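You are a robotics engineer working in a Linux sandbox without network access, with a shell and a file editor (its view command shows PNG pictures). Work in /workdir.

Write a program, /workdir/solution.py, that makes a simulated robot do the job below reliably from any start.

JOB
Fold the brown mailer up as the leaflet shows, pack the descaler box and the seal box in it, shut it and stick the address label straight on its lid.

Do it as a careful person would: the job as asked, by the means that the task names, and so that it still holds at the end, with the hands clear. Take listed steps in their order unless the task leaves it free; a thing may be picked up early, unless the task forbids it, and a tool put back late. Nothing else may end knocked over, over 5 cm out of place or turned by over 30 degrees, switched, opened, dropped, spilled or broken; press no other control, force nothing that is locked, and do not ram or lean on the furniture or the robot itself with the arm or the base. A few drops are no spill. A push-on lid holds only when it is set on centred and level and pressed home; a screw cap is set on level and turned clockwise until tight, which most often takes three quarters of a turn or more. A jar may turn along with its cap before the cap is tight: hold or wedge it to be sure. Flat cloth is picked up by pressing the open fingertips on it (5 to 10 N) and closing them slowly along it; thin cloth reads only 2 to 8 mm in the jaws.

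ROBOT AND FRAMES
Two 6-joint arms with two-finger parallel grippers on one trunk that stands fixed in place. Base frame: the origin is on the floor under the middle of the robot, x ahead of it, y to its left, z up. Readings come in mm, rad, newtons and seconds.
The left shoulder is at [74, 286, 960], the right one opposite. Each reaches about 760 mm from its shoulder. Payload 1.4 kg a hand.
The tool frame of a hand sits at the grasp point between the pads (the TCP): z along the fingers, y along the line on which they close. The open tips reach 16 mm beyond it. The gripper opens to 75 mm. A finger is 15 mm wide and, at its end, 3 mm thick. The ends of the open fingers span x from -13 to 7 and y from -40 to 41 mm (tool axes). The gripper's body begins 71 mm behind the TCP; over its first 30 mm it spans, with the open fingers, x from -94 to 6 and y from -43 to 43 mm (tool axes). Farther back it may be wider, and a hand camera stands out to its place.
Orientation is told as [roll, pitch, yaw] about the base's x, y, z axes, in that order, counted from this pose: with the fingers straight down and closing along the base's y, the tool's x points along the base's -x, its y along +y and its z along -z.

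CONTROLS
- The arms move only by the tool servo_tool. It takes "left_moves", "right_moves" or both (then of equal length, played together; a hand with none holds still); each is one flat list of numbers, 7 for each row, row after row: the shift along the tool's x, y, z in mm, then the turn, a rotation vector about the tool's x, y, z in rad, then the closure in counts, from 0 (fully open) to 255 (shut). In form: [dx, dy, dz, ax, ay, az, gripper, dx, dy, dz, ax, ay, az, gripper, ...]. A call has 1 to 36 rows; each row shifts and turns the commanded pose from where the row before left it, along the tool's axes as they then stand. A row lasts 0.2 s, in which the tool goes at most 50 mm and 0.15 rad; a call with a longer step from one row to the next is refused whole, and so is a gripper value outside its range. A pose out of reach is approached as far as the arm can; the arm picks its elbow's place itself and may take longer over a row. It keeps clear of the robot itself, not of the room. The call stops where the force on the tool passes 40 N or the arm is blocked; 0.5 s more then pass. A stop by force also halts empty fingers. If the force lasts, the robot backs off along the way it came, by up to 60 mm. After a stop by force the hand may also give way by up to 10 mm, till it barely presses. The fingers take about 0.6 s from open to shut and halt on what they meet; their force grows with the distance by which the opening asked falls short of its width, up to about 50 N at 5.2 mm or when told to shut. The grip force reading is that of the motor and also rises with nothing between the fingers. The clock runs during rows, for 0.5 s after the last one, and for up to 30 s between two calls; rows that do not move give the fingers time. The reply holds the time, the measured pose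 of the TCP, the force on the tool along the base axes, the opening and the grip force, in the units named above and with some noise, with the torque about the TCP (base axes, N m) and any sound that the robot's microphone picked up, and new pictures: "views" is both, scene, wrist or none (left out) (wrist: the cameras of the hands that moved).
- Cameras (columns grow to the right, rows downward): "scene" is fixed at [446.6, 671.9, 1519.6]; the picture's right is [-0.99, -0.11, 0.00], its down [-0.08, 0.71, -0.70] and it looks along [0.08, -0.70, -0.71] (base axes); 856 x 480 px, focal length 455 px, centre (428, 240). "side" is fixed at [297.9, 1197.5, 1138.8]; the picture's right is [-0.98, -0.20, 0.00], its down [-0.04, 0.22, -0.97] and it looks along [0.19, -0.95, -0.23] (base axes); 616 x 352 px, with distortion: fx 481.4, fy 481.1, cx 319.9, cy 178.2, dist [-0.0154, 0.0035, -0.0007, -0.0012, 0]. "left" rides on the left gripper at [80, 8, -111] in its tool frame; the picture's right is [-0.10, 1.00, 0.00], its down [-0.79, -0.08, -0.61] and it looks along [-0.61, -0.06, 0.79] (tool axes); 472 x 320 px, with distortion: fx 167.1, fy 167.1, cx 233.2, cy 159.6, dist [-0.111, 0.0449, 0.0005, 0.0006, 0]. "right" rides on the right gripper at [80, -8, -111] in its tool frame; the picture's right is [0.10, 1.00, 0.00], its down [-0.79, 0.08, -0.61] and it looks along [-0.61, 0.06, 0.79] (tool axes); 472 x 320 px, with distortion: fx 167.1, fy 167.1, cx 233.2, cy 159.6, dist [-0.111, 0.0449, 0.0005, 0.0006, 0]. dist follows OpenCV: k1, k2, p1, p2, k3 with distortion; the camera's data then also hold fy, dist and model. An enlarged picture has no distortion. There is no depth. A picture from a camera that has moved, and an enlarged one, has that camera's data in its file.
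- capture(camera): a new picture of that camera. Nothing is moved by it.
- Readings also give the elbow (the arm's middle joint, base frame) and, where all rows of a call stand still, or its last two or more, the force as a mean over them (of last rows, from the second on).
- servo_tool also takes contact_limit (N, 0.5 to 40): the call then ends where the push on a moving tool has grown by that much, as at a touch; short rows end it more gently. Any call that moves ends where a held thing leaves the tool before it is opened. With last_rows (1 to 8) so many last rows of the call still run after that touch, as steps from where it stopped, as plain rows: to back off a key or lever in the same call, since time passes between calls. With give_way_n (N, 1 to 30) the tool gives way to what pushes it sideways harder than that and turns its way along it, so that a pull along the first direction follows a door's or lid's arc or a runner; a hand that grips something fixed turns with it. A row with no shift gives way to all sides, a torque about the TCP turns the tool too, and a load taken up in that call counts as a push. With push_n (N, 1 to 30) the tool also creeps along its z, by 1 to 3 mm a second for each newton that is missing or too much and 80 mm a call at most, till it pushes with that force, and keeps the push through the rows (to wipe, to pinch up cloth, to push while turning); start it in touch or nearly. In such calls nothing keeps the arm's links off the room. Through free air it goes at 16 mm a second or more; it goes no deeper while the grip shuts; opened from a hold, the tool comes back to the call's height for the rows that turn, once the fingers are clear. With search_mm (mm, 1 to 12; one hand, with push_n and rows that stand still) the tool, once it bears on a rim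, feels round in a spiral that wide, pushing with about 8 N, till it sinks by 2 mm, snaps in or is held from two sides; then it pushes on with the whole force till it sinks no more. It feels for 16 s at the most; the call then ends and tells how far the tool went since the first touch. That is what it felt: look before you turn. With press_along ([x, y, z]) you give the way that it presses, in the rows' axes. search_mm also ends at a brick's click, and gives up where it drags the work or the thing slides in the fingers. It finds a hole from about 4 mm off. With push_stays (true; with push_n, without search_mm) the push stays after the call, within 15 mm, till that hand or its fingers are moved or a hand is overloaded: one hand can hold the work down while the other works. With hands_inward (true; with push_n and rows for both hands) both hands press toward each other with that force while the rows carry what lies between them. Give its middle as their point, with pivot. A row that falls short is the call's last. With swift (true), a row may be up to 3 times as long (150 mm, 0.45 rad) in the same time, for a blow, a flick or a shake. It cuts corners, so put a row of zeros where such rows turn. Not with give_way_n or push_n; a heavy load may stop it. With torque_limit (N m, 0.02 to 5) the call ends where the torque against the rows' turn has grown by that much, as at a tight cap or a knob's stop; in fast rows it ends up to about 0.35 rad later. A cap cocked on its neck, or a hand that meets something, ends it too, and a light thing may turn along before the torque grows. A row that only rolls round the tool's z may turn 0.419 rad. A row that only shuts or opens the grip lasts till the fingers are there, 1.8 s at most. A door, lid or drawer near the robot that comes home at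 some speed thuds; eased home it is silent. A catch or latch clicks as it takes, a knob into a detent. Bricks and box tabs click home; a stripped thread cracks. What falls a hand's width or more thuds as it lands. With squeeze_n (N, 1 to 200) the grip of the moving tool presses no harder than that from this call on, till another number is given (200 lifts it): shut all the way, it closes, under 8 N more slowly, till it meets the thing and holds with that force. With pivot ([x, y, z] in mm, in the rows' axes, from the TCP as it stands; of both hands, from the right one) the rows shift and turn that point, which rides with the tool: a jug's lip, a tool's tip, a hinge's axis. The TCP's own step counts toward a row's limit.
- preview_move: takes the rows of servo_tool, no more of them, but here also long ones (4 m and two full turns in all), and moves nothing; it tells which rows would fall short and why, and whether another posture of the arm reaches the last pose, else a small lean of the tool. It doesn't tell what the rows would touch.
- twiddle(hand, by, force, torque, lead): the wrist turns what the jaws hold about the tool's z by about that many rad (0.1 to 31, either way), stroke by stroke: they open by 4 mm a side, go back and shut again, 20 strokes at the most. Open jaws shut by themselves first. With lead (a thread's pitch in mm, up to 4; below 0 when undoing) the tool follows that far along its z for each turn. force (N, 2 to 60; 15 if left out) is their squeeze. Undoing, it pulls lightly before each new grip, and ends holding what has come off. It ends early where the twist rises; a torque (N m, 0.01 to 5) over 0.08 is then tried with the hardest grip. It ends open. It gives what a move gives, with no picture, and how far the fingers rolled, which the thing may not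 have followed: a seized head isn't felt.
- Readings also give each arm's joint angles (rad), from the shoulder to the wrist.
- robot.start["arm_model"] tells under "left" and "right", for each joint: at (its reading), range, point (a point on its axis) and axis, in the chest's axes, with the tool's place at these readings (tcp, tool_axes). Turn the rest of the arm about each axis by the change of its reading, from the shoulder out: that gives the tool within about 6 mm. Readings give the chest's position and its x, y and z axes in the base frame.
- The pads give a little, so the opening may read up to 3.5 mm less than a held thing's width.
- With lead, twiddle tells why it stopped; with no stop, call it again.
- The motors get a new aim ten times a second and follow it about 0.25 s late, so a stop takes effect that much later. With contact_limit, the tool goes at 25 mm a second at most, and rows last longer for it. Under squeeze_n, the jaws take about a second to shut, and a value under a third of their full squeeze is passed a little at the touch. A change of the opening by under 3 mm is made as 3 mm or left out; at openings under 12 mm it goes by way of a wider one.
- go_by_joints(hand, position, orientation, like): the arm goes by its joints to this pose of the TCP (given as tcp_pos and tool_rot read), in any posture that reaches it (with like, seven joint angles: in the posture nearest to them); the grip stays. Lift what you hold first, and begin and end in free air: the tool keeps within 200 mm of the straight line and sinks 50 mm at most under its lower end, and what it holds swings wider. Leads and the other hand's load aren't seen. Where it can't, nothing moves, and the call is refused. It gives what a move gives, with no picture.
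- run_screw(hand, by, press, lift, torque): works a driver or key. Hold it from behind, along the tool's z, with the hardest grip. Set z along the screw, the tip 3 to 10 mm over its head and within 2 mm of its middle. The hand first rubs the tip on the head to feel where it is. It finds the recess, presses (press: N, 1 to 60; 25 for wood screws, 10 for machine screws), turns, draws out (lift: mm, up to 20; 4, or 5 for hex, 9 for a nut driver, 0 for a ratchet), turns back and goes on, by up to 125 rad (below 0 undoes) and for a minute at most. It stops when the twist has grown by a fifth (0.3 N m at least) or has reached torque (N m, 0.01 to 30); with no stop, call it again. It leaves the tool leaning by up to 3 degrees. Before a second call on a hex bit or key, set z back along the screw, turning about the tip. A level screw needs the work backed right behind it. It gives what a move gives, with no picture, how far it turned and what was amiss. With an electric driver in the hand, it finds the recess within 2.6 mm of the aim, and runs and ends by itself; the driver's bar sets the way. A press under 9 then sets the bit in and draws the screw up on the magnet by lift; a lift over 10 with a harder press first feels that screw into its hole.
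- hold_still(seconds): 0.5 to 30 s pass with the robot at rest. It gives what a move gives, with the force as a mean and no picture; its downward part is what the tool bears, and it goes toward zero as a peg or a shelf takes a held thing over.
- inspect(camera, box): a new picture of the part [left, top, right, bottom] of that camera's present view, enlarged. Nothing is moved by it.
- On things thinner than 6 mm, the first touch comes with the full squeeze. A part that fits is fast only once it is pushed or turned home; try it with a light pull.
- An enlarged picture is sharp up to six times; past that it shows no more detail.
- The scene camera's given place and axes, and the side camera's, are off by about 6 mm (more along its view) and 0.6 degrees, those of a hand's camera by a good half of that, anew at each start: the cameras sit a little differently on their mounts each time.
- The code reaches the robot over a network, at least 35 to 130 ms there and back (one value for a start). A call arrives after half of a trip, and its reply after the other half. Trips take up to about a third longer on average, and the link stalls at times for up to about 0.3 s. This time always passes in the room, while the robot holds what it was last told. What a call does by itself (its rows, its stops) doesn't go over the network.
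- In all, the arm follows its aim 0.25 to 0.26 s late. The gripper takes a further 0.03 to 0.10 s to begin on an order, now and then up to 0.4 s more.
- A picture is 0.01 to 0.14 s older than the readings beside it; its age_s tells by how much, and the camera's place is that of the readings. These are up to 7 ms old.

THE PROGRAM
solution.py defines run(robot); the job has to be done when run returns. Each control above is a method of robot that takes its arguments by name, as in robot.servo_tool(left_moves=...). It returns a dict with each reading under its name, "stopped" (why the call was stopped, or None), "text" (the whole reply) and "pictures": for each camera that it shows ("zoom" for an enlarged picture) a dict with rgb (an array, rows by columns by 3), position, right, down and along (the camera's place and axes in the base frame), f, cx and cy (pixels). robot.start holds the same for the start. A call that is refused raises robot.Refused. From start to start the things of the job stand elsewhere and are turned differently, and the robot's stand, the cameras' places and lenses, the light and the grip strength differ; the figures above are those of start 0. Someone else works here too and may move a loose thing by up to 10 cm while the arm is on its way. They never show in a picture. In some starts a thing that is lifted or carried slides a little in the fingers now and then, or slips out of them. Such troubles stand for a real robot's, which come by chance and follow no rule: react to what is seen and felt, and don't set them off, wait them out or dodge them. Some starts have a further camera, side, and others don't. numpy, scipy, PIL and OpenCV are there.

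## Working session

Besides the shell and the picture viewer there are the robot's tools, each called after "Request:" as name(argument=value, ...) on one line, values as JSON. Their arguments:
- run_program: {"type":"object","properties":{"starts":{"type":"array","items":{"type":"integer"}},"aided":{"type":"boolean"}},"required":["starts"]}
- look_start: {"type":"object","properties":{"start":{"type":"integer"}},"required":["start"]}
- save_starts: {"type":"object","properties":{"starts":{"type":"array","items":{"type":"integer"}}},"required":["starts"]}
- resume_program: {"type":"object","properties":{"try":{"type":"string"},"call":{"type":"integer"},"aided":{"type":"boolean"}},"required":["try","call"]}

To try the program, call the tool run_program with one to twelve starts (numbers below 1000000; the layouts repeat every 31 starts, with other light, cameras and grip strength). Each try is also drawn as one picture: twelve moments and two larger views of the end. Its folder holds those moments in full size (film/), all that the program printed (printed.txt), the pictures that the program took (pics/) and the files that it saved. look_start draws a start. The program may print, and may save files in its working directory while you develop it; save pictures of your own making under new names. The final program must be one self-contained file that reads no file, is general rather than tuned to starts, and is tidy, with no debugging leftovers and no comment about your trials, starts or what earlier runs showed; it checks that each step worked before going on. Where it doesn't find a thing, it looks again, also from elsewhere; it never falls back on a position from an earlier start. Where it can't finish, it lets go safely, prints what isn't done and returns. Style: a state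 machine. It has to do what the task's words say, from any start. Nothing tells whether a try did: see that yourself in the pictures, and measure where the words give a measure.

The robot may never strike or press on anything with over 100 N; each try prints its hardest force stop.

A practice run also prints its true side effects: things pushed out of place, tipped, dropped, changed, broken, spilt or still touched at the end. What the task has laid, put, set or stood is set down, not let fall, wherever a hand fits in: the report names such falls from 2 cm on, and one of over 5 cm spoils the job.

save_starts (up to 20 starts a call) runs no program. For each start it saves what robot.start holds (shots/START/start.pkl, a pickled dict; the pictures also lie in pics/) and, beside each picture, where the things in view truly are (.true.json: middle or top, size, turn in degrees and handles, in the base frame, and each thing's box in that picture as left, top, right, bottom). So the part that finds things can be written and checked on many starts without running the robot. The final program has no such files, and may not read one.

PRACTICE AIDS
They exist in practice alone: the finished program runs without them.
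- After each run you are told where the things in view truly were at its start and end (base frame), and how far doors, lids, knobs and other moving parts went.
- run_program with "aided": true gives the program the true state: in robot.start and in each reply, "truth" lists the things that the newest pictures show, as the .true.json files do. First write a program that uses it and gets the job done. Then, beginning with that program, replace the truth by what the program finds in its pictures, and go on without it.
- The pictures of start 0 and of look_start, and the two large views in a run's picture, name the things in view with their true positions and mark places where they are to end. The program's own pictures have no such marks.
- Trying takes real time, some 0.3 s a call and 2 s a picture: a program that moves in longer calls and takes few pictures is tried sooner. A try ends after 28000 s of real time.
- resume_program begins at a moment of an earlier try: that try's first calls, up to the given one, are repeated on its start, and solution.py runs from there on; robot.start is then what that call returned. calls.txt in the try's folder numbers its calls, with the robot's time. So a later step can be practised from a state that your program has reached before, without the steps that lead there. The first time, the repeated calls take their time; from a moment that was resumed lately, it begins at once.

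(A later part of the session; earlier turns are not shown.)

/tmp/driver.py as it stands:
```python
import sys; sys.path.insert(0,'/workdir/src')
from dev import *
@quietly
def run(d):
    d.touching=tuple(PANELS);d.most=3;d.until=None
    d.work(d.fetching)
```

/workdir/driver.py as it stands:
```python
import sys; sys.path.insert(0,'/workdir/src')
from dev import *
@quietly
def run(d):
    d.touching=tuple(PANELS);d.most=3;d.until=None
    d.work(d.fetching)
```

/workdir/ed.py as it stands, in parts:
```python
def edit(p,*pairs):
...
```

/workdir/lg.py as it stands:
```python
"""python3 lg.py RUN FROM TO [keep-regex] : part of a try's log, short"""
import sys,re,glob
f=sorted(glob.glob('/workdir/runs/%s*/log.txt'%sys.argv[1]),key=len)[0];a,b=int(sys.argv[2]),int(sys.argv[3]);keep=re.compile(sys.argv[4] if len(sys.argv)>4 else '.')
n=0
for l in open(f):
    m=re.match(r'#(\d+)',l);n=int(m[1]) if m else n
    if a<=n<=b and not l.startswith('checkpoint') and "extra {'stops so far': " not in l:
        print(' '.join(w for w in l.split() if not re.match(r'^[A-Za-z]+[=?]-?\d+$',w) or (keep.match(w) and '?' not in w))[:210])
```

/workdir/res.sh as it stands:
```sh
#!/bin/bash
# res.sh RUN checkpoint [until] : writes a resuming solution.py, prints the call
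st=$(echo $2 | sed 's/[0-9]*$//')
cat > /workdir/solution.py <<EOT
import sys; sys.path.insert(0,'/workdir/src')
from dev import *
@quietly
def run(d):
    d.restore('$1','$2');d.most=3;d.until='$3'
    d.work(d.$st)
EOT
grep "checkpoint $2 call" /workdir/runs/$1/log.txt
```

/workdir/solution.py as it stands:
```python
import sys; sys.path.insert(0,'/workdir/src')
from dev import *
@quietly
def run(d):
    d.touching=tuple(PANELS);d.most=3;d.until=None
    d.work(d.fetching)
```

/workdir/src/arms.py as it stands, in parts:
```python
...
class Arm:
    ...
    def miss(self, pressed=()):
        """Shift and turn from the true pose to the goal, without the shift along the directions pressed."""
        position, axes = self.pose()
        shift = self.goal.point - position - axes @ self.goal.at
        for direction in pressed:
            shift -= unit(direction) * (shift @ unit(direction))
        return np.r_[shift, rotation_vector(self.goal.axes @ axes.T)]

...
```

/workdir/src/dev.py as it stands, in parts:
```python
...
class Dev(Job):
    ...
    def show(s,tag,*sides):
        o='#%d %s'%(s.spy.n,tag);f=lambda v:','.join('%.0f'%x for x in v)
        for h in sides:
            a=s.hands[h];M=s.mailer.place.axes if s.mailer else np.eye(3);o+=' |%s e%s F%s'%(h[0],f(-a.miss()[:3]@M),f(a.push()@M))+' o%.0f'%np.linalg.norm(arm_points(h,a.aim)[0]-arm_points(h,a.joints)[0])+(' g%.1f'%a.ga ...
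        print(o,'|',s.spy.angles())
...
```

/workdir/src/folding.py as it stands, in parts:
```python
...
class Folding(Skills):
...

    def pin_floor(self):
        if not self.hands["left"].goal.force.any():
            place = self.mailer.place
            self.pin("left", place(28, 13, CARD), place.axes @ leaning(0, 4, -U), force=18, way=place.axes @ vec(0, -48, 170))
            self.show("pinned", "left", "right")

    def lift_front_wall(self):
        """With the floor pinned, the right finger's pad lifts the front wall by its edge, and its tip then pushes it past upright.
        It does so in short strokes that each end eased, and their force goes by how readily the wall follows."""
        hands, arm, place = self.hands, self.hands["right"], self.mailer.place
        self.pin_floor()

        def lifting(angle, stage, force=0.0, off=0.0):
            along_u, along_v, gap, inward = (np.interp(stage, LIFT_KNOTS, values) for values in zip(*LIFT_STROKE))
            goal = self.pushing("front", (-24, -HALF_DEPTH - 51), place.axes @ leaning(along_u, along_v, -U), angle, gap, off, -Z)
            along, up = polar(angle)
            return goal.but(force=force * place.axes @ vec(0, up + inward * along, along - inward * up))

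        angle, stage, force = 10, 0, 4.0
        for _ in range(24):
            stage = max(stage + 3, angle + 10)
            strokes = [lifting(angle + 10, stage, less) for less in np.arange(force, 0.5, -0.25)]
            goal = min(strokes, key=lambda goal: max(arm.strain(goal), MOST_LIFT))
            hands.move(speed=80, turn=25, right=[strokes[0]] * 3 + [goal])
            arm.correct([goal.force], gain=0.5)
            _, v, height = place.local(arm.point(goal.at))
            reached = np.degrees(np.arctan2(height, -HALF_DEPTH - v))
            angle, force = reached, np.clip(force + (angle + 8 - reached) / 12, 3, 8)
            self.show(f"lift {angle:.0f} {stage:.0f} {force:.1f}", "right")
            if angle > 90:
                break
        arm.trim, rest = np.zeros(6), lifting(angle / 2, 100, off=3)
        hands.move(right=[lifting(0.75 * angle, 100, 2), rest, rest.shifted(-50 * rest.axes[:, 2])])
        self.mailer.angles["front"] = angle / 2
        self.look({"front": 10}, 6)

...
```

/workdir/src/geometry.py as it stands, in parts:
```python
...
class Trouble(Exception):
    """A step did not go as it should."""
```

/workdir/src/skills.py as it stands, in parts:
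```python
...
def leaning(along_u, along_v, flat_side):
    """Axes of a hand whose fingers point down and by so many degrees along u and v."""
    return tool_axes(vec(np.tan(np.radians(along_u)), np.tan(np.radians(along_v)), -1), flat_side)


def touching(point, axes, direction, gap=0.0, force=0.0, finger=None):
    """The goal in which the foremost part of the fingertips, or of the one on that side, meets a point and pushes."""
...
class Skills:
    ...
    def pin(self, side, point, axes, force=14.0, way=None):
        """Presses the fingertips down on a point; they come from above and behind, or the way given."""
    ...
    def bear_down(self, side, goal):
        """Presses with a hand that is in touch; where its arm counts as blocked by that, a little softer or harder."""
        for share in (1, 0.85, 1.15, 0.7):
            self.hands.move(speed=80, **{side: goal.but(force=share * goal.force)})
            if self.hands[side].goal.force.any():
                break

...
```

```bash
cd /workdir && cp -r src old/src_115 && python3 - <<'E'
from ed import edit
edit('src/folding.py',
(('    def pin_floor(self):','    def lift_front_wall(self):'),'''    def pin_floor(self):
        """The left hand comes down aslant, clear of the standing lid, and rights itself once it bears on the floor."""
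        if not self.hands["left"].goal.force.any():
            axes, spot = self.mailer.place.axes, self.mailer.place(28, 13, CARD)
            self.pin("left", spot, axes @ leaning(0, 17, -U), force=8, way=axes @ vec(0, -62, 170))
            self.bear_down("left", touching(spot, axes @ leaning(0, 4, -U), -Z, force=18))
            self.show("pinned", "left", "right")
            if np.linalg.norm(self.hands["left"].miss()[:3]) > 14:
                raise Trouble("the floor could not be pinned")

'''))
E
sed -n '/def pin_floor/,/def lift_front_wall/p' src/folding.py; cat ed.py; cp driver.py solution.py; python3 mock.py 2 2>&1 | tail -5; ./res.sh 115_start64 raising_front folding_right_ears
```

```text
    def pin_floor(self):
        """The left hand comes down aslant, clear of the standing lid, and rights itself once it bears on the floor."""
        if not self.hands["left"].goal.force.any():
            axes, spot = self.mailer.place.axes, self.mailer.place(28, 13, CARD)
            self.pin("left", spot, axes @ leaning(0, 17, -U), force=8, way=axes @ vec(0, -62, 170))
            self.bear_down("left", touching(spot, axes @ leaning(0, 4, -U), -Z, force=18))
            self.show("pinned", "left", "right")
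            if np.linalg.norm(self.hands["left"].miss()[:3]) > 14:
                raise Trouble("the floor could not be pinned")

    def lift_front_wall(self):
def edit(p,*pairs):
    s=open(p).read()
    for a,b in pairs:
        if isinstance(a,tuple):
            i=s.index(a[0]);j=s.index(a[1],i);s=s[:i]+b+s[j:]
        else:
            assert s.count(a)==1,(p,a,s.count(a));s=s.replace(a,b)
    open(p,'w').write(s)
MOCK rolling_right_ roll_side 424 {'right feeder': 8}
MOCK shutting lean_lid 545 {'left trunk': -2}
MOCK shutting pin 166 {'right table': -1}
MOCK shutting bear_down 172 {'right table': -1}
mock done []
checkpoint raising_front call 181
```

Request:
resume_program(try="115_start64", call=181, aided=true)

```text
start 64: the program ran to its end; ended at 407 s after 56 calls; force stops 0; side effects: none; picture: runs/116_start64/film.png
truly, at the start (base frame, mm): brown mailer middle [388.0, 267.0, 741.0], turned -88.0 degrees; descaler box middle [382.0, -234.0, 762.0], turned -39.0 degrees; brown mailer inside top [392.0, 267.0, 743.0], turned -88.0 degrees; seal box middle [436.0, -168.0, 761.0], turned -39.0 degrees; address label middle [498.0, -93.0, 827.0], turned -39.0 degrees; brown mailer front wall middle [295.0, 263.0, 741.0], turned to 0.0 degrees (shut 90.0, open 0.0); brown mailer right front ear middle [301.0, 141.0, 741.0], turned to -0.0 degrees (shut 90.0, open 0.0); brown mailer right outer wall middle [393.0, 137.0, 741.0], turned to 0.0 degrees (shut 90.0, open 0.0); brown mailer right wall top middle [394.0, 102.0, 741.0], turned to 0.0 degrees (shut 90.0, open 0.0); brown mailer back wall middle [481.0, 270.0, 741.0], turned to -0.0 degrees (shut 90.0, open 0.0); brown mailer left front ear middle [291.0, 385.0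, 741.0], turned to -0.0 degrees (shut 90.0, open 0.0); brown mailer right inner wall middle [396.0, 68.0, 741.0], turned to 0.0 degrees (shut 90.0, open 0.0); brown mailer right back ear middle [484.0, 148.0, 741.0], turned to 0.0 degrees (shut 90.0, open 0.0); brown mailer left outer wall middle [382.0, 396.0, 741.0], turned to 0.0 degrees (shut 90.0, open 0.0); brown mailer left wall top middle [381.0, 431.0, 741.0], turned to 0.0 degrees (shut 90.0, open 0.0); brown mailer left back ear middle [474.0, 393.0, 741.0], turned to 0.0 degrees (shut 90.0, open 0.0)
truly, at the end (base frame, mm): brown mailer middle [396.0, 317.0, 741.0], turned 4.0 degrees; descaler box middle [382.0, -234.0, 762.0], turned -39.0 degrees; brown mailer inside top [395.0, 321.0, 743.0], turned 4.0 degrees; seal box middle [436.0, -168.0, 761.0], turned -39.0 degrees; address label middle [498.0, -93.0, 827.0], turned -39.0 degrees; brown mailer lid middle [392.0, 371.0, 864.0], turned to 1.2 degrees (shut 90.0, open 0.0); brown mailer right lid wing middle [502.0, 378.0, 865.0], turned to 0.0 degrees (shut 90.0, open 0.0); brown mailer tuck flap middle [393.0, 365.0, 952.0], turned to 1.3 degrees (shut 90.0, open 0.0); brown mailer back wall middle [392.0, 377.0, 773.0], turned to 92.5 degrees (shut 90.0, open 0.0); brown mailer front wall middle [400.0, 246.0, 771.0], turned to 71.9 degrees (shut 90.0, open 0.0); brown mailer right back ear middle [505.0, 403.0, 773.0], turned to -45.0 degrees (shut 90.0, open 0.0); brown mailer left lid wing middle [282.0, 364.0, 865.0], turned to 0.0 degrees (shut 90.0, open 0.0); brown mailer right front ear middle [522.0, 253.0, 770.0], turned to -1.2 degrees (shut 90.0, open 0.0); brown mailer right outer wall middle [525.0, 325.0, 742.0], turned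 to 0.0 degrees (shut 90.0, open 0.0); brown mailer left back ear middle [276.0, 389.0, 773.0], turned to -45.0 degrees (shut 90.0, open 0.0); brown mailer right wall top middle [560.0, 327.0, 742.0], turned to 0.0 degrees (shut 90.0, open 0.0)
truly, parts that move: brown mailer front wall turns from 90 (shut) to 0 (open) degrees: 0 at the start, 0 to 137.4 on the way, 71.9 at the end; brown mailer right front ear turns from 90 (shut) to 0 (open) degrees: -0 at the start, -4.9 to 0.1 on the way, -1.2 at the end; brown mailer right outer wall turns from 90 (shut) to 0 (open) degrees: 0 at the start, 0 to 0.2 on the way, 0 at the end; brown mailer right wall top turns from 90 (shut) to 0 (open) degrees: 0 at the start, 0 to 0 on the way, 0 at the end; brown mailer back wall turns from 90 (shut) to 0 (open) degrees: -0 at the start, -0 to 162.9 on the way, 92.5 at the end; brown mailer left front ear turns from 90 (shut) to 0 (open) degrees: -0 at the start, -4.9 to 1.3 on the way, -1.2 at the end; brown mailer right inner wall turns from 90 (shut) to 0 (open) degrees: 0 at the start, 0 to 0 on the way, -0 at the end; brown mailer right back ear turns from 90 (shut) to 0 (open) degrees: 0 at the start, -78.8 to 0 on the way, -45 at the end
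reached
folding_right_ears
```

```bash
cd /workdir; python3 lg.py 116_start64 180 330 '.' | cut -c1-200 | head -40; cp driver.py solution.py
```

```text
#181 MARK raising_front t315 | 398,213,741 y8 B=100 lbe=-45 rbe=-45 TF=-1
#187 lifted |l e-1,1,1 F2,1,-1 o4 g2.4 | 396,305,765 y8 t10 B=97 lbe=-45 LO=4 LID=1 rbe=-45 TF=1
#191 under |r e7,-4,0 F-0,1,-1 o9 | 396,305,765 y8 t10 B=97 lfe=1 LO=4 LID=1 TF=1
#197 seen q0.71 [401.9 313.6] 8.0 front=7 back=109 lid=-15 | 399,307,743 y8 t2 B=99 lfe=1 LID=2 TF=1
#205 pinned |l e1,2,0 F0,-0,-18 o38 |r e6,-3,1 F-0,1,-1 o9 | 399,308,741 y8 B=93 F=4 lbe=-45 lfe=1 LID=1 rbe=-45
#206 lift 10 20 4.7 |r e8,-10,-7 F0,3,2 o34 | 399,308,741 y8 B=93 F=11 lbe=-45 lfe=1 LID=1 rbe=-45
#207 lift 9 23 5.4 |r e9,-10,-8 F0,4,1 o40 | 399,308,741 y8 B=93 F=11 lbe=-45 lfe=1 LID=1 rbe=-45
#208 lift 10 26 6.0 |r e8,-6,-7 F-1,3,2 o39 | 398,310,741 y7 B=93 F=10 lbe=-45 lfe=1 LID=1 rbe=-45
#209 lift 16 29 6.2 |r e7,-3,-3 F-0,4,0 o34 | 398,311,741 y6 B=93 F=16 lbe=-45 lfe=1 LID=1 rbe=-45
#210 lift 22 32 6.4 |r e2,0,-4 F0,4,1 o33 | 396,315,741 y4 B=93 F=20 lbe=-45 lfe=1 LID=1 rbe=-45
#211 lift 42 35 5.3 |r e1,7,6 F-0,3,1 o25 | 396,316,741 y4 B=93 F=35 lbe=-45 lfe=1 LID=1 rbe=-45
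#212 lift 56 52 4.8 |r e-4,6,-1 F-1,2,2 o32 | 396,316,741 y4 B=93 F=48 lbe=-45 lfe=1 LID=1 rbe=-45
#213 lift 66 66 4.7 |r e-9,3,-6 F-1,3,2 o39 | 396,316,741 y4 B=93 F=55 lbe=-45 lfe=1 LID=1 rbe=-45
#214 lift 73 76 4.7 |r e-9,1,-6 F-0,5,1 o32 | 396,316,741 y4 B=93 F=62 lbe=-45 lfe=1 LID=1 rbe=-45
#215 lift 81 83 4.8 |r e-9,-0,-4 F0,5,-0 o26 | 396,316,741 y4 B=93 F=69 lbe=-45 lfe=1 LID=1 rbe=-45
#216 lift 89 91 4.8 |r e-8,-0,-5 F1,5,-1 o21 | 396,316,741 y4 B=93 F=76 lbe=-45 lfe=1 LID=1 rbe=-45
#217 lift 100 99 4.5 |r e-8,2,-4 F1,5,-2 o14 | 396,316,741 y4 B=93 F=87 lfe=1 LID=1 rbe=-45
#221 seen q0.79 [398.6 322.5] 4.0 front=41 | 396,316,741 y4 B=93 F=43 lbe=-45 lfe=1 LID=1 rbe=-45
#225 again |r e2,0,0 F-0,1,-0 o3 | 396,316,741 y4 B=93 F=43 lbe=-45 lfe=1 LID=1 rbe=-45
#226 push 70 |r e-2,-3,-13 F0,3,1 o26 | 396,316,741 y4 B=93 F=60 lbe=-45 lfe=1 LID=1 rbe=-45
#227 push 90 |r e-4,-1,-10 F0,3,1 o37 | 396,316,741 y4 B=93 F=87 lbe=-45 lfe=1 LID=1 rbe=-45
#228 push 110 |r e-5,5,2 F0,4,-1 o20 | 396,316,741 y4 B=93 F=113 lfe=1 LID=1 rbe=-45
#229 push 128 |r e-5,2,2 F1,4,-3 o14 | 396,316,741 y4 B=93 F=128 LID=1 rbe=-45
#230 push 138 |r e-6,2,3 F2,6,-6 o33 | 396,316,741 y4 B=93 F=137 lfe=-4 LID=1 rbe=-45 rfe=-4
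#236 seen q0.74 [398. 322.8] 4.0 front=75 back=98 lid=-21 | 396,317,741 y4 B=92 F=71 lbe=-45 lfe=-1 LID=1 rbe=-45 rfe=-1 TF=1
#236 MARK raising_front t399 | 396,317,741 y4 B=92 F=71 lbe=-45 lfe=-1 LID=1 rbe=-45 rfe=-1 TF=1
#237 MARK folding_right_ears t407 | 396,317,741 y4 B=92 F=71 lbe=-45 LID=1 rbe=-45 rfe=-1 TF=1
```

Request:
run_program(starts=[86,87,88,89,90,91], aided=true)

```text
start 86: the program ran to its end; ended at 743 s after 438 calls; force stops 1, the hardest at 40 N; side effects: none; picture: runs/117_start86/film.png
truly, at the start (base frame, mm): brown mailer middle [321.0, 112.0, 741.0], turned -62.0 degrees; descaler box middle [506.0, -272.0, 762.0], turned 80.0 degrees; brown mailer inside top [324.0, 114.0, 743.0], turned -62.0 degrees; seal box middle [423.0, -257.0, 761.0], turned 80.0 degrees; address label middle [326.0, -239.0, 827.0], turned 80.0 degrees; label feeder middle [289.0, -232.0, 789.0], turned 80.0 degrees; brown mailer front wall middle [239.0, 68.0, 741.0], turned to 0.0 degrees (shut 90.0, open 0.0); brown mailer back wall middle [403.0, 156.0, 741.0], turned to -0.0 degrees (shut 90.0, open 0.0); brown mailer right outer wall middle [382.0, -3.0, 741.0], turned to 0.0 degrees (shut 90.0, open 0.0); brown mailer right front ear middle [297.0, -39.0, 741.0], turned to -0.0 degrees (shut 90.0, open 0.0); brown mailer right back ear middle [459.0, 47.0, 741.0], turned to 0.0 degrees (shut 90.0, open 0.0); brown mailer left outer wall middle [260.0, 227.0, 741.0], turned to 0.0 degrees (shut 90.0, open 0.0); brown mailer right wall top middle [398.0, -34.0, 741.0], turned to 0.0 degrees (shut 90.0, open 0.0); brown mailer left front ear middle [183.0, 177.0, 741.0], turned to -0.0 degrees (shut 90.0, open 0.0);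 brown mailer left back ear middle [345.0, 263.0, 741.0], turned to 0.0 degrees (shut 90.0, open 0.0); brown mailer left wall top middle [244.0, 258.0, 741.0], turned to 0.0 degrees (shut 90.0, open 0.0)
truly, at the end (base frame, mm): brown mailer middle [401.0, 252.0, 741.0], turned -75.0 degrees; descaler box middle [506.0, -272.0, 762.0], turned 80.0 degrees; brown mailer inside top [405.0, 253.0, 743.0], turned -75.0 degrees; seal box middle [423.0, -257.0, 761.0], turned 80.0 degrees; address label middle [326.0, -239.0, 827.0], turned 80.0 degrees; brown mailer left front ear middle [294.0, 350.0, 766.0], turned to -1.1 degrees (shut 90.0, open 0.0); brown mailer front wall middle [325.0, 232.0, 768.0], turned to 56.4 degrees (shut 90.0, open 0.0); brown mailer left outer wall middle [368.0, 378.0, 742.0], turned to 0.2 degrees (shut 90.0, open 0.0); brown mailer left wall top middle [359.0, 411.0, 742.0], turned to 1.0 degrees (shut 90.0, open 0.0); brown mailer back wall middle [463.0, 269.0, 773.0], turned to 85.0 degrees (shut 90.0, open 0.0); brown mailer left back ear middle [445.0, 387.0, 770.0], turned to -28.0 degrees (shut 90.0, open 0.0); brown mailer left inner wall middle [350.0, 444.0, 743.0], turned to 1.1 degrees (shut 90.0, open 0.0); brown mailer right front ear middle [373.0, 143.0, 782.0], turned to 83.9 degrees (shut 90.0, open 0.0); brown mailer left lid wing middle [442.0, 377.0, 865.0], turned to 0.0 degrees (shut 90.0, open 0.0); brown mailer lid middle [470.0, 270.0, 864.0], turned to 0.8 degrees (shut 90.0, open 0.0); brown mailer right back ear middle [463.0, 165.0, 774.0], turned to 79.3 degrees (shut 90.0, open 0.0)
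truly, parts that move: brown mailer front wall turns from 90 (shut) to 0 (open) degrees: 0 at the start, 0 to 138 on the way, 56.4 at the end; brown mailer back wall turns from 90 (shut) to 0 (open) degrees: -0 at the start, -0 to 160.7 on the way, 85 at the end; brown mailer right outer wall turns from 90 (shut) to 0 (open) degrees: 0 at the start, 0 to 90.5 on the way, 24.5 at the end; brown mailer right front ear turns from 90 (shut) to 0 (open) degrees: -0 at the start, -5.7 to 152.3 on the way, 83.9 at the end; brown mailer right back ear turns from 90 (shut) to 0 (open) degrees: 0 at the start, -69.3 to 149.6 on the way, 79.3 at the end; brown mailer left outer wall turns from 90 (shut) to 0 (open) degrees: 0 at the start, 0 to 4.7 on the way, 0.2 at the end; brown mailer right wall top turns from 90 (shut) to 0 (open) degrees: 0 at the start, 0 to 53.4 on the way, 31.8 at the end; brown mailer left front ear turns from 90 (shut) to 0 (open) degrees: -0 at the start, -5.7 to 2.5 on the way, -1.1 at the end
reached
rolling_right_side
#387 rolling_right_side: a move was cut short: stopped in row 6 (right hand): the force on the tool passed its limi
#413 rolling_right_side: the left hand closed on nothing
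#437 rolling_right_side: the left hand closed on nothing

start 87: the program ran to its end; ended at 1434 s after 911 calls; force stops 0; side effects: none; picture: runs/117_start87/film.png
truly, at the start (base frame, mm): brown mailer middle [429.0, 240.0, 741.0], turned -69.0 degrees; descaler box middle [540.0, -184.0, 762.0], turned 80.0 degrees; brown mailer inside top [433.0, 242.0, 743.0], turned -69.0 degrees; seal box middle [457.0, -169.0, 761.0], turned 80.0 degrees; address label middle [360.0, -152.0, 827.0], turned 80.0 degrees; brown mailer front wall middle [342.0, 207.0, 741.0], turned to 0.0 degrees (shut 90.0, open 0.0); brown mailer right front ear middle [388.0, 93.0, 741.0], turned to -0.0 degrees (shut 90.0, open 0.0); brown mailer left front ear middle [299.0, 321.0, 741.0], turned to -0.0 degrees (shut 90.0, open 0.0); brown mailer right outer wall middle [476.0, 119.0, 741.0], turned to 0.0 degrees (shut 90.0, open 0.0); brown mailer left outer wall middle [382.0, 362.0, 741.0], turned to 0.0 degrees (shut 90.0, open 0.0); brown mailer right wall top middle [489.0, 87.0, 741.0], turned to 0.0 degrees (shut 90.0, open 0.0); brown mailer left wall top middle [369.0, 394.0, 741.0], turned to 0.0 degrees (shut 90.0, open 0.0); label feeder middle [323.0, -145.0, 789.0], turned 80.0 degrees; brown mailer back wall middle [516.0, 274.0, 741.0], turned to -0.0 degrees (shut 90.0, open 0.0); brown mailer right inner wall middle [501.0, 55.0, 741.0], turned to 0.0 degrees (shut 90.0, open 0.0); brown mailer left inner wall middle [357.0, 426.0, 741.0], turned to 0.0 degrees (shut 90.0, open 0.0)
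truly, at the end (base frame, mm): brown mailer middle [366.0, 194.0, 741.0], turned -85.0 degrees; descaler box middle [375.0, 206.0, 753.0], turned -5.0 degrees; brown mailer inside top [370.0, 194.0, 743.0], turned -85.0 degrees; seal box middle [374.0, 148.0, 752.0], turned -16.0 degrees; address label middle [362.0, 187.0, 804.0], turned 93.0 degrees; brown mailer left wall top middle [357.0, 288.0, 805.0], turned to 82.3 degrees (shut 90.0, open 0.0); brown mailer left front ear middle [323.0, 285.0, 772.0], turned to 89.5 degrees (shut 90.0, open 0.0); brown mailer left outer wall middle [357.0, 292.0, 773.0], turned to 89.6 degrees (shut 90.0, open 0.0); brown mailer left inner wall middle [357.0, 285.0, 774.0], turned to 97.0 degrees (shut 90.0, open 0.0); brown mailer left lid wing middle [358.0, 280.0, 779.0], turned to 89.8 degrees (shut 90.0, open 0.0); label feeder middle [323.0, -145.0, 789.0], turned 80.0 degrees; brown mailer left back ear middle [390.0, 291.0, 771.0], turned to 89.6 degrees (shut 90.0, open 0.0)
truly, parts that move: brown mailer front wall turns from 90 (shut) to 0 (open) degrees: 0 at the start, 0 to 136.7 on the way, 89.3 at the end; brown mailer right front ear turns from 90 (shut) to 0 (open) degrees: -0 at the start, -3.8 to 151.6 on the way, 89.5 at the end; brown mailer left front ear turns from 90 (shut) to 0 (open) degrees: -0 at the start, -3.8 to 149.7 on the way, 89.5 at the end; brown mailer right outer wall turns from 90 (shut) to 0 (open) degrees: 0 at the start, 0 to 90.4 on the way, 89.6 at the end; brown mailer left outer wall turns from 90 (shut) to 0 (open) degrees: 0 at the start, 0 to 90.4 on the way, 89.6 at the end; brown mailer right wall top turns from 90 (shut) to 0 (open) degrees: 0 at the start, 0 to 99.2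 on the way, 82.1 at the end; brown mailer left wall top turns from 90 (shut) to 0 (open) degrees: 0 at the start, 0 to 99.3 on the way, 82.3 at the end; brown mailer back wall turns from 90 (shut) to 0 (open) degrees: -0 at the start, -0 to 162.8 on the way, 91 at the end
reached
checking
#718 folding_right_wing: the right hand closed on nothing

start 88: the program ran to its end; ended at 1435 s after 875 calls; force stops 1, the hardest at 40 N; side effects: none; picture: runs/117_start88/film.png
truly, at the start (base frame, mm): brown mailer middle [347.0, 263.0, 741.0], turned -36.0 degrees; descaler box middle [313.0, -269.0, 762.0], turned -20.0 degrees; brown mailer inside top [349.0, 266.0, 743.0], turned -36.0 degrees; seal box middle [342.0, -189.0, 761.0], turned -20.0 degrees; address label middle [375.0, -97.0, 827.0], turned -20.0 degrees; brown mailer front wall middle [291.0, 188.0, 741.0], turned to 0.0 degrees (shut 90.0, open 0.0); label feeder middle [388.0, -61.0, 789.0], turned -20.0 degrees; brown mailer back wall middle [402.0, 338.0, 741.0], turned to -0.0 degrees (shut 90.0, open 0.0); brown mailer left front ear middle [194.0, 262.0, 741.0], turned to -0.0 degrees (shut 90.0, open 0.0); brown mailer right front ear middle [390.0, 116.0, 741.0], turned to -0.0 degrees (shut 90.0, open 0.0); brown mailer left outer wall middle [242.0, 340.0, 741.0], turned to 0.0 degrees (shut 90.0, open 0.0); brown mailer right outer wall middle [451.0, 186.0, 741.0], turned to 0.0 degrees (shut 90.0, open 0.0); brown mailer left wall top middle [214.0, 361.0, 741.0], turned to 0.0 degrees (shut 90.0, open 0.0); brown mailer right wall top middle [479.0, 165.0, 741.0], turned to 0.0 degrees (shut 90.0, open 0.0); service pack board middle [352.0, -161.0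, 746.0], turned -20.0 degrees; brown mailer left back ear middle [303.0, 409.0, 741.0], turned to 0.0 degrees (shut 90.0, open 0.0)
truly, at the end (base frame, mm): brown mailer middle [375.0, 196.0, 741.0], turned -86.0 degrees; descaler box middle [377.0, 224.0, 753.0], turned 4.0 degrees; brown mailer inside top [379.0, 196.0, 743.0], turned -86.0 degrees; seal box middle [398.0, 165.0, 752.0], turned 2.0 degrees; address label middle [363.0, 187.0, 803.0], turned 93.0 degrees; service pack board middle [353.0, -161.0, 746.0], turned -20.0 degrees
truly, parts that move: brown mailer front wall turns from 90 (shut) to 0 (open) degrees: 0 at the start, 0 to 136.6 on the way, 89.2 at the end; brown mailer back wall turns from 90 (shut) to 0 (open) degrees: -0 at the start, -0 to 162.6 on the way, 91.1 at the end; brown mailer left front ear turns from 90 (shut) to 0 (open) degrees: -0 at the start, -3.3 to 148.6 on the way, 89.5 at the end; brown mailer right front ear turns from 90 (shut) to 0 (open) degrees: -0 at the start, -3.3 to 153 on the way, 89.5 at the end; brown mailer left outer wall turns from 90 (shut) to 0 (open) degrees: 0 at the start, 0 to 90.4 on the way, 89.6 at the end; brown mailer right outer wall turns from 90 (shut) to 0 (open) degrees: 0 at the start, 0 to 90.4 on the way, 89.6 at the end; brown mailer left wall top turns from 90 (shut) to 0 (open) degrees: 0 at the start, 0 to 99.2 on the way, 81.2 at the end; brown mailer right wall top turns from 90 (shut) to 0 (open) degrees: 0 at the start, 0 to 99.2 on the way, 85.9 at the end
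reached
checking

start 89: the program ran to its end; ended at 1448 s after 874 calls; force stops 0; side effects: none; picture: runs/117_start89/film.png
truly, at the start (base frame, mm): brown mailer middle [300.0, 240.0, 741.0], turned -92.0 degrees; descaler box middle [236.0, -182.0, 762.0], turned -74.0 degrees; brown mailer inside top [304.0, 240.0, 743.0], turned -92.0 degrees; seal box middle [318.0, -158.0, 761.0], turned -74.0 degrees; address label middle [412.0, -131.0, 827.0], turned -74.0 degrees; brown mailer right inner wall middle [294.0, 41.0, 741.0], turned to 0.0 degrees (shut 90.0, open 0.0); service pack board middle [347.0, -150.0, 746.0], turned -74.0 degrees; label feeder middle [449.0, -121.0, 789.0], turned -74.0 degrees; brown mailer front wall middle [207.0, 243.0, 741.0], turned to 0.0 degrees (shut 90.0, open 0.0); brown mailer right outer wall middle [296.0, 110.0, 741.0], turned to 0.0 degrees (shut 90.0, open 0.0); brown mailer right wall top middle [295.0, 75.0, 741.0], turned to 0.0 degrees (shut 90.0, open 0.0); brown mailer right front ear middle [204.0, 120.0, 741.0], turned to -0.0 degrees (shut 90.0, open 0.0); brown mailer back wall middle [393.0, 237.0, 741.0], turned to -0.0 degrees (shut 90.0, open 0.0); brown mailer right back ear middle [388.0, 114.0, 741.0], turned to 0.0 degrees (shut 90.0, open 0.0); brown mailer left outer wall middle [304.0, 370.0, 741.0], turned to 0.0 degrees (shut 90.0, open 0.0); brown mailer left front ear middle [212.0, 365.0, 741.0], turned to -0.0 degrees (shut 90.0, open 0.0)
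truly, at the end (base frame, mm): brown mailer middle [386.0, 194.0, 741.0], turned -87.0 degrees; descaler box middle [397.0, 223.0, 753.0], turned 179.0 degrees; brown mailer inside top [390.0, 194.0, 743.0], turned -87.0 degrees; seal box middle [374.0, 139.0, 752.0], turned 170.0 degrees; address label middle [390.0, 182.0, 804.0], turned -88.0 degrees; brown mailer left wall top middle [381.0, 289.0, 805.0], turned to 84.9 degrees (shut 90.0, open 0.0); brown mailer left front ear middle [347.0, 287.0, 772.0], turned to 89.5 degrees (shut 90.0, open 0.0); brown mailer left outer wall middle [381.0, 293.0, 773.0], turned to 89.6 degrees (shut 90.0, open 0.0); brown mailer left lid wing middle [382.0, 280.0, 779.0], turned to 91.9 degrees (shut 90.0, open 0.0); brown mailer left inner wall middle [381.0, 286.0, 774.0], turned to 94.4 degrees (shut 90.0, open 0.0); brown mailer left back ear middle [414.0, 291.0, 771.0], turned to 89.6 degrees (shut 90.0, open 0.0); brown mailer lid middle [387.0, 194.0, 802.0], turned to 91.1 degrees (shut 90.0, open 0.0); brown mailer front wall middle [325.0, 191.0, 773.0], turned to 89.3 degrees (shut 90.0, open 0.0); brown mailer tuck flap middle [328.0, 191.0, 772.0], turned to 88.5 degrees (shut 90.0, open 0.0); brown mailer back wall middle [447.0, 198.0, 773.0], turned to 91.1 degrees (shut 90.0, open 0.0); service pack board middle [347.0, -150.0, 746.0], turned -74.0 degrees
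truly, parts that move: brown mailer right inner wall turns from 90 (shut) to 0 (open) degrees: 0 at the start, -2.9 to 110.4 on the way, 93.6 at the end; brown mailer front wall turns from 90 (shut) to 0 (open) degrees: 0 at the start, 0 to 137 on the way, 89.3 at the end; brown mailer right outer wall turns from 90 (shut) to 0 (open) degrees: 0 at the start, 0 to 90.4 on the way, 89.6 at the end; brown mailer right wall top turns from 90 (shut) to 0 (open) degrees: 0 at the start, 0 to 99.3 on the way, 85.7 at the end; brown mailer right front ear turns from 90 (shut) to 0 (open) degrees: -0 at the start, -3.9 to 152.9 on the way, 89.5 at the end; brown mailer back wall turns from 90 (shut) to 0 (open) degrees: -0 at the start, -0 to 160.3 on the way, 91.1 at the end; brown mailer right back ear turns from 90 (shut) to 0 (open) degrees: 0 at the start, -66.8 to 145.5 on the way, 89.6 at the end; brown mailer left outer wall turns from 90 (shut) to 0 (open) degrees: 0 at the start, -0.1 to 90.4 on the way, 89.6 at the end
reached
checking

start 90: the program ran to its end; ended at 1365 s after 820 calls; force stops 0; side effects: none; picture: runs/117_start90/film.png
truly, at the start (base frame, mm): brown mailer middle [445.0, 269.0, 741.0], turned -50.0 degrees; descaler box middle [588.0, -54.0, 762.0], turned 171.0 degrees; brown mailer inside top [449.0, 272.0, 743.0], turned -50.0 degrees; seal box middle [575.0, -138.0, 761.0], turned 171.0 degrees; address label middle [559.0, -235.0, 827.0], turned 171.0 degrees; brown mailer front wall middle [374.0, 210.0, 741.0], turned to 0.0 degrees (shut 90.0, open 0.0); brown mailer left front ear middle [297.0, 304.0, 741.0], turned to -0.0 degrees (shut 90.0, open 0.0); brown mailer right front ear middle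 [453.0, 116.0, 741.0], turned to -0.0 degrees (shut 90.0, open 0.0); label feeder middle [553.0, -272.0, 789.0], turned 171.0 degrees; service pack board middle [570.0, -168.0, 746.0], turned 171.0 degrees; brown mailer left outer wall middle [362.0, 369.0, 741.0], turned to 0.0 degrees (shut 90.0, open 0.0); brown mailer right outer wall middle [529.0, 169.0, 741.0], turned to 0.0 degrees (shut 90.0, open 0.0); brown mailer left wall top middle [340.0, 396.0, 741.0], turned to 0.0 degrees (shut 90.0, open 0.0); brown mailer right wall top middle [551.0, 142.0, 741.0], turned to 0.0 degrees (shut 90.0, open 0.0); brown mailer left inner wall middle [318.0, 422.0, 741.0], turned to 0.0 degrees (shut 90.0, open 0.0); brown mailer right inner wall middle [573.0, 116.0, 741.0], turned to 0.0 degrees (shut 90.0, open 0.0)
truly, at the end (base frame, mm): brown mailer middle [364.0, 200.0, 741.0], turned -87.0 degrees; descaler box middle [371.0, 231.0, 753.0], turned -175.0 degrees; brown mailer inside top [368.0, 201.0, 743.0], turned -87.0 degrees; seal box middle [387.0, 171.0, 752.0], turned -176.0 degrees; address label middle [370.0, 188.0, 804.0], turned -87.0 degrees; label feeder middle [553.0, -272.0, 789.0], turned 171.0 degrees
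truly, parts that move: brown mailer front wall turns from 90 (shut) to 0 (open) degrees: 0 at the start, 0 to 137 on the way, 89.3 at the end; brown mailer left front ear turns from 90 (shut) to 0 (open) degrees: -0 at the start, -3.6 to 146.7 on the way, 89.5 at the end; brown mailer right front ear turns from 90 (shut) to 0 (open) degrees: -0 at the start, -3.6 to 149 on the way, 89.5 at the end; brown mailer left outer wall turns from 90 (shut) to 0 (open) degrees: 0 at the start, 0 to 90.4 on the way, 89.6 at the end; brown mailer right outer wall turns from 90 (shut) to 0 (open) degrees: 0 at the start, 0 to 90.4 on the way, 89.6 at the end; brown mailer left wall top turns from 90 (shut) to 0 (open) degrees: 0 at the start, 0 to 99.2 on the way, 82.7 at the end; brown mailer right wall top turns from 90 (shut) to 0 (open) degrees: 0 at the start, 0 to 99.1 on the way, 83.9 at the end; brown mailer left inner wall turns from 90 (shut) to 0 (open) degrees: 0 at the start, -1 to 107.8 on the way, 96.6 at the end
reached
checking

start 91: the program ran to its end; ended at 1456 s after 888 calls; force stops 0; side effects: none; picture: runs/117_start91/film.png
truly, at the start (base frame, mm): brown mailer middle [316.0, 226.0, 741.0], turned -98.0 degrees; descaler box middle [587.0, -183.0, 762.0], turned 76.0 degrees; brown mailer inside top [320.0, 225.0, 743.0], turned -98.0 degrees; seal box middle [504.0, -162.0, 761.0], turned 76.0 degrees; address label middle [409.0, -138.0, 827.0], turned 76.0 degrees; brown mailer right outer wall middle [297.0, 97.0, 741.0], turned to 0.0 degrees (shut 90.0, open 0.0); brown mailer right wall top middle [292.0, 63.0, 741.0], turned to 0.0 degrees (shut 90.0, open 0.0); brown mailer right back ear middle [389.0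, 91.0, 741.0], turned to 0.0 degrees (shut 90.0, open 0.0); brown mailer right front ear middle [207.0, 118.0, 741.0], turned to -0.0 degrees (shut 90.0, open 0.0); brown mailer right inner wall middle [287.0, 29.0, 741.0], turned to 0.0 degrees (shut 90.0, open 0.0); brown mailer back wall middle [408.0, 212.0, 741.0], turned to -0.0 degrees (shut 90.0, open 0.0); brown mailer front wall middle [224.0, 239.0, 741.0], turned to 0.0 degrees (shut 90.0, open 0.0); brown mailer right lid wing middle [483.0, 89.0, 741.0], turned to 0.0 degrees (shut 90.0, open 0.0); brown mailer lid middle [499.0, 199.0, 741.0], turned to 0.0 degrees (shut 90.0, open 0.0); brown mailer left outer wall middle [335.0, 354.0, 741.0], turned to 0.0 degrees (shut 90.0, open 0.0); brown mailer left back ear middle [425.0, 333.0, 741.0], turned to 0.0 degrees (shut 90.0, open 0.0)
truly, at the end (base frame, mm): brown mailer middle [380.0, 201.0, 741.0], turned -86.0 degrees; descaler box middle [387.0, 235.0, 753.0], turned 6.0 degrees; brown mailer inside top [384.0, 201.0, 743.0], turned -86.0 degrees; seal box middle [399.0, 171.0, 752.0], turned 3.0 degrees; address label middle [381.0, 191.0, 804.0], turned 93.0 degrees; brown mailer left wall top middle [373.0, 296.0, 805.0], turned to 84.4 degrees (shut 90.0, open 0.0); brown mailer left front ear middle [339.0, 294.0, 772.0], turned to 89.5 degrees (shut 90.0, open 0.0); brown mailer left outer wall middle [373.0, 299.0, 773.0], turned to 89.6 degrees (shut 90.0, open 0.0); brown mailer left lid wing middle [374.0, 287.0, 779.0], turned to 91.9 degrees (shut 90.0, open 0.0); brown mailer left inner wall middle [374.0, 292.0, 774.0], turned to 94.9 degrees (shut 90.0, open 0.0); brown mailer left back ear middle [407.0, 298.0, 771.0],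 turned to 89.6 degrees (shut 90.0, open 0.0); brown mailer lid middle [380.0, 201.0, 802.0], turned to 91.1 degrees (shut 90.0, open 0.0); brown mailer front wall middle [318.0, 197.0, 773.0], turned to 89.2 degrees (shut 90.0, open 0.0); brown mailer tuck flap middle [321.0, 197.0, 772.0], turned to 88.5 degrees (shut 90.0, open 0.0); brown mailer back wall middle [441.0, 205.0, 773.0], turned to 91.1 degrees (shut 90.0, open 0.0)
truly, parts that move: brown mailer right outer wall turns from 90 (shut) to 0 (open) degrees: 0 at the start, 0 to 90.4 on the way, 89.6 at the end; brown mailer right wall top turns from 90 (shut) to 0 (open) degrees: 0 at the start, 0 to 99.2 on the way, 85.6 at the end; brown mailer right back ear turns from 90 (shut) to 0 (open) degrees: 0 at the start, -71.9 to 149.1 on the way, 89.6 at the end; brown mailer right front ear turns from 90 (shut) to 0 (open) degrees: -0 at the start, -5.8 to 154.9 on the way, 89.5 at the end; brown mailer right inner wall turns from 90 (shut) to 0 (open) degrees: 0 at the start, 0 to 110.9 on the way, 93.7 at the end; brown mailer back wall turns from 90 (shut) to 0 (open) degrees: -0 at the start, -0 to 161.4 on the way, 91.1 at the end; brown mailer front wall turns from 90 (shut) to 0 (open) degrees: 0 at the start, 0 to 138 on the way, 89.2 at the end; brown mailer right lid wing turns from 90 (shut) to 0 (open) degrees: 0 at the start, -1.2 to 172 on the way, 90.4 at the end
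reached
checking
```

```bash
cd /workdir; python3 lg.py 117_start86 325 440 '^(B|F|R[OTI]|r[bf]e)' | cut -c1-260
```

```text
#327 seen q0.67 [389.5 248.7] -78.0 | 395,245,742 y-79 B=81 F=90 rbe=79 rfe=86 RI=13 RO=42 RT=6
#327 MARK raising_right_side t550 | 395,245,742 y-79 B=81 F=90 rbe=79 rfe=86 RI=13 RO=42 RT=6
#327 MARK rolling_right_side t550 | 395,245,742 y-79 B=81 F=90 rbe=79 rfe=86 RI=13 RO=42 RT=6
#337 ear |r e-1,-3,-6 F0,0,-0 o4 g2.3 | 395,243,742 y-79 B=81 F=90 rbe=89 rfe=86 RI=13 RO=42 RT=6
#338 stood |r e2,2,-1 F1,-1,-1 o25 g2.3 | 395,244,743 y-79 t1 B=91 F=91 rbe=89 rfe=86 RI=13 RO=26 RT=6
#348 roll (180, 88) |r e-2,3,6 F-3,2,-3 o9 | 396,244,741 y-78 B=89 F=90 rbe=81 rfe=84 RI=39 RO=21 RT=19
#349 roll (150, 105) |r e-9,-5,-2 F-1,0,-0 o3 | 396,244,742 y-78 B=88 F=90 rbe=82 rfe=85 RI=16 RO=35 RT=5
#350 roll (105, 120) |r e-3,-0,4 F-2,1,-1 o6 | 396,244,742 y-78 B=86 F=90 rbe=84 rfe=87 RI=16 RO=54 RT=6
#351 roll (63, 108) |r e-12,-3,23 F-4,2,-5 o36 | 397,245,741 y-78 F=90 rbe=90 rfe=90 RI=16 RO=90 RT=7
#352 roll (45, 85) |r e-4,13,39 F-10,5,-11 o81 | 404,254,741 y-74 F=89 rbe=90 rfe=90 RI=16 RO=90 RT=10
#353 roll (42, 64) |r e-7,15,39 F-10,6,-15 o91 | 404,254,741 y-74 B=86 F=89 rbe=90 rfe=90 RI=16 RO=90 RT=10
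#354 roll (48, 40) |r e-8,14,47 F-8,6,-17 o92 | 404,254,741 y-74 B=86 F=89 rbe=90 rfe=90 RI=16 RO=90 RT=9
#355 roll (54, 20) |r e-7,13,57 F-7,6,-19 o99 | 404,254,741 y-74 B=86 F=89 rbe=90 rfe=90 RI=16 RO=90 RT=10
#356 roll (56, 8) |r e-11,8,68 F-9,9,-23 o111 g44.6 | 404,254,741 y-74 B=86 F=89 rbe=90 rfe=90 RI=16 RO=90 RT=10
#358 low |r e-9,9,68 F-11,10,-24 o110 g44.6 | 404,254,741 y-74 B=86 F=89 rbe=90 rfe=90 RI=16 RO=90 RT=11
#359 close 65 |r e-7,11,67 F-10,9,-22 o102 | 404,254,741 y-74 B=86 F=89 rbe=90 rfe=90 RI=16 RO=90 RT=12
#360 close 74 |r e-7,11,67 F-10,9,-23 o103 | 404,255,741 y-74 B=86 F=89 rbe=91 rfe=90 RI=12 RO=90 RT=11
#361 extra {'stopped in row 2 (right hand)': 'the held thing left the tool; the commanded pose is now the measured one'}
#365 close 82 |r e-4,9,68 F-6,9,-16 o69 | 406,253,741 y-75 F=88 rbe=90 rfe=90 RI=5 RO=90 RT=3
#366 pinched [95. 20. 76.] |r e-2,9,68 F-6,10,-17 o65 g2.6 |l e-3,4,-3 F3,-0,-12 o29 g2.3 | 407,254,741 y-74 F=88 rbe=90 rfe=90 RI=-1 RO=90 RT=4
#369 extra {'stopped in row 6 (right hand)': 'the held thing left the tool; the commanded pose is now the measured one'}
#373 shut 9.2 g9.2 |r e-8,13,67 F-8,8,-18 o74 | 410,254,741 y-74 F=87 rbe=90 rfe=90 RI=3 RO=90 RT=4
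#374 palm -8.0 g9.2 0 |r e-10,13,67 F-9,9,-26 o127 | 410,254,741 y-74 B=85 F=87 rbe=90 rfe=90 RI=3 RO=90 RT=6
#375 extra {'stopped in row 6 (right hand)': 'the arm was blocked; the commanded pose is now the measured one'}
#379 palm -14.0 g9.2 0 |r e-10,14,65 F-8,8,-31 o166 | 411,255,741 y-75 B=85 F=87 rbe=90 rfe=90 RI=2 RO=90 RT=6
#380 extra {'stopped in row 1 (right hand)': 'the arm was blocked; the commanded pose is now the measured one'}
#384 extra {'stopped in row 6 (right hand)': 'the force on the tool passed its limit at 40 N (the readings are from after the stop); the commanded pose is now the measured one'}
Trouble in rolling right side: a move was cut short: stopped in row 6 (right hand): the force on the tool passed its limit at 40 N (the readings are from after the stop); the commanded pose is now the measured 
#387 TROUBLE a move was cut short: stopped in row 6 (right hand): the force on the tool passed its limit at 40 N (the readings are from after the stop); the commanded pose is now the measured one ['124, in roll
#387 trouble |l e-2,8,-3 F3,-1,-10 o32 g2.3 |r e3,1,0 F-0,-0,-0 o2 | 412,252,741 y-76 B=85 F=87 rbe=79 rfe=84 RI=46 RT=53
#397 seen q0.31 [404.9 253.2] -76.6 | 410,251,741 y-77
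#402 seen q0.45 [405.4 253.5] -76.4 | 410,251,741 y-77 B=85 F=72 rbe=79 rfe=84 RI=24
#404 seen q0.45 [405.4 253.5] -76.4 | 410,251,741 y-77 B=85 F=72 rbe=79 rfe=84 RI=24
#405 MARK rolling_right_side t674 | 410,251,741 y-77
Trouble in rolling right side: the left hand closed on nothing
#413 TROUBLE the left hand closed on nothing ['122, in rolling_right_side', '248, in hold_front', '238, in take_over']
#413 trouble |l e-0,-5,-2 F-0,-0,1 o2 |r e-0,2,-2 F-0,-0,1 o2 | 407,251,741 y-76 B=85 F=56 rbe=79 rfe=83
#419 seen q0.43 [400.9 253.7] -75.4 | 406,251,741 y-76
#424 seen q0.43 [400.9 253.7] -75.4 | 406,251,741 y-76 B=85 F=56 rbe=79 rfe=83 RI=24
#426 seen q0.43 [400.8 253.9] -75.4 | 406,251,741 y-76 B=85 F=56 rbe=79 rfe=83 RI=24
#427 MARK rolling_right_side t726 | 406,251,741 y-76
Trouble in rolling right side: the left hand closed on nothing
#437 TROUBLE the left hand closed on nothing ['122, in rolling_right_side', '248, in hold_front', '238, in take_over']
#437 trouble |l e-1,-4,-0 F-0,0,-1 o1 |r e-1,2,-2 F-0,0,1 o2 | 401,252,741 y-75 B=85 F=56 rbe=79 rfe=83
```

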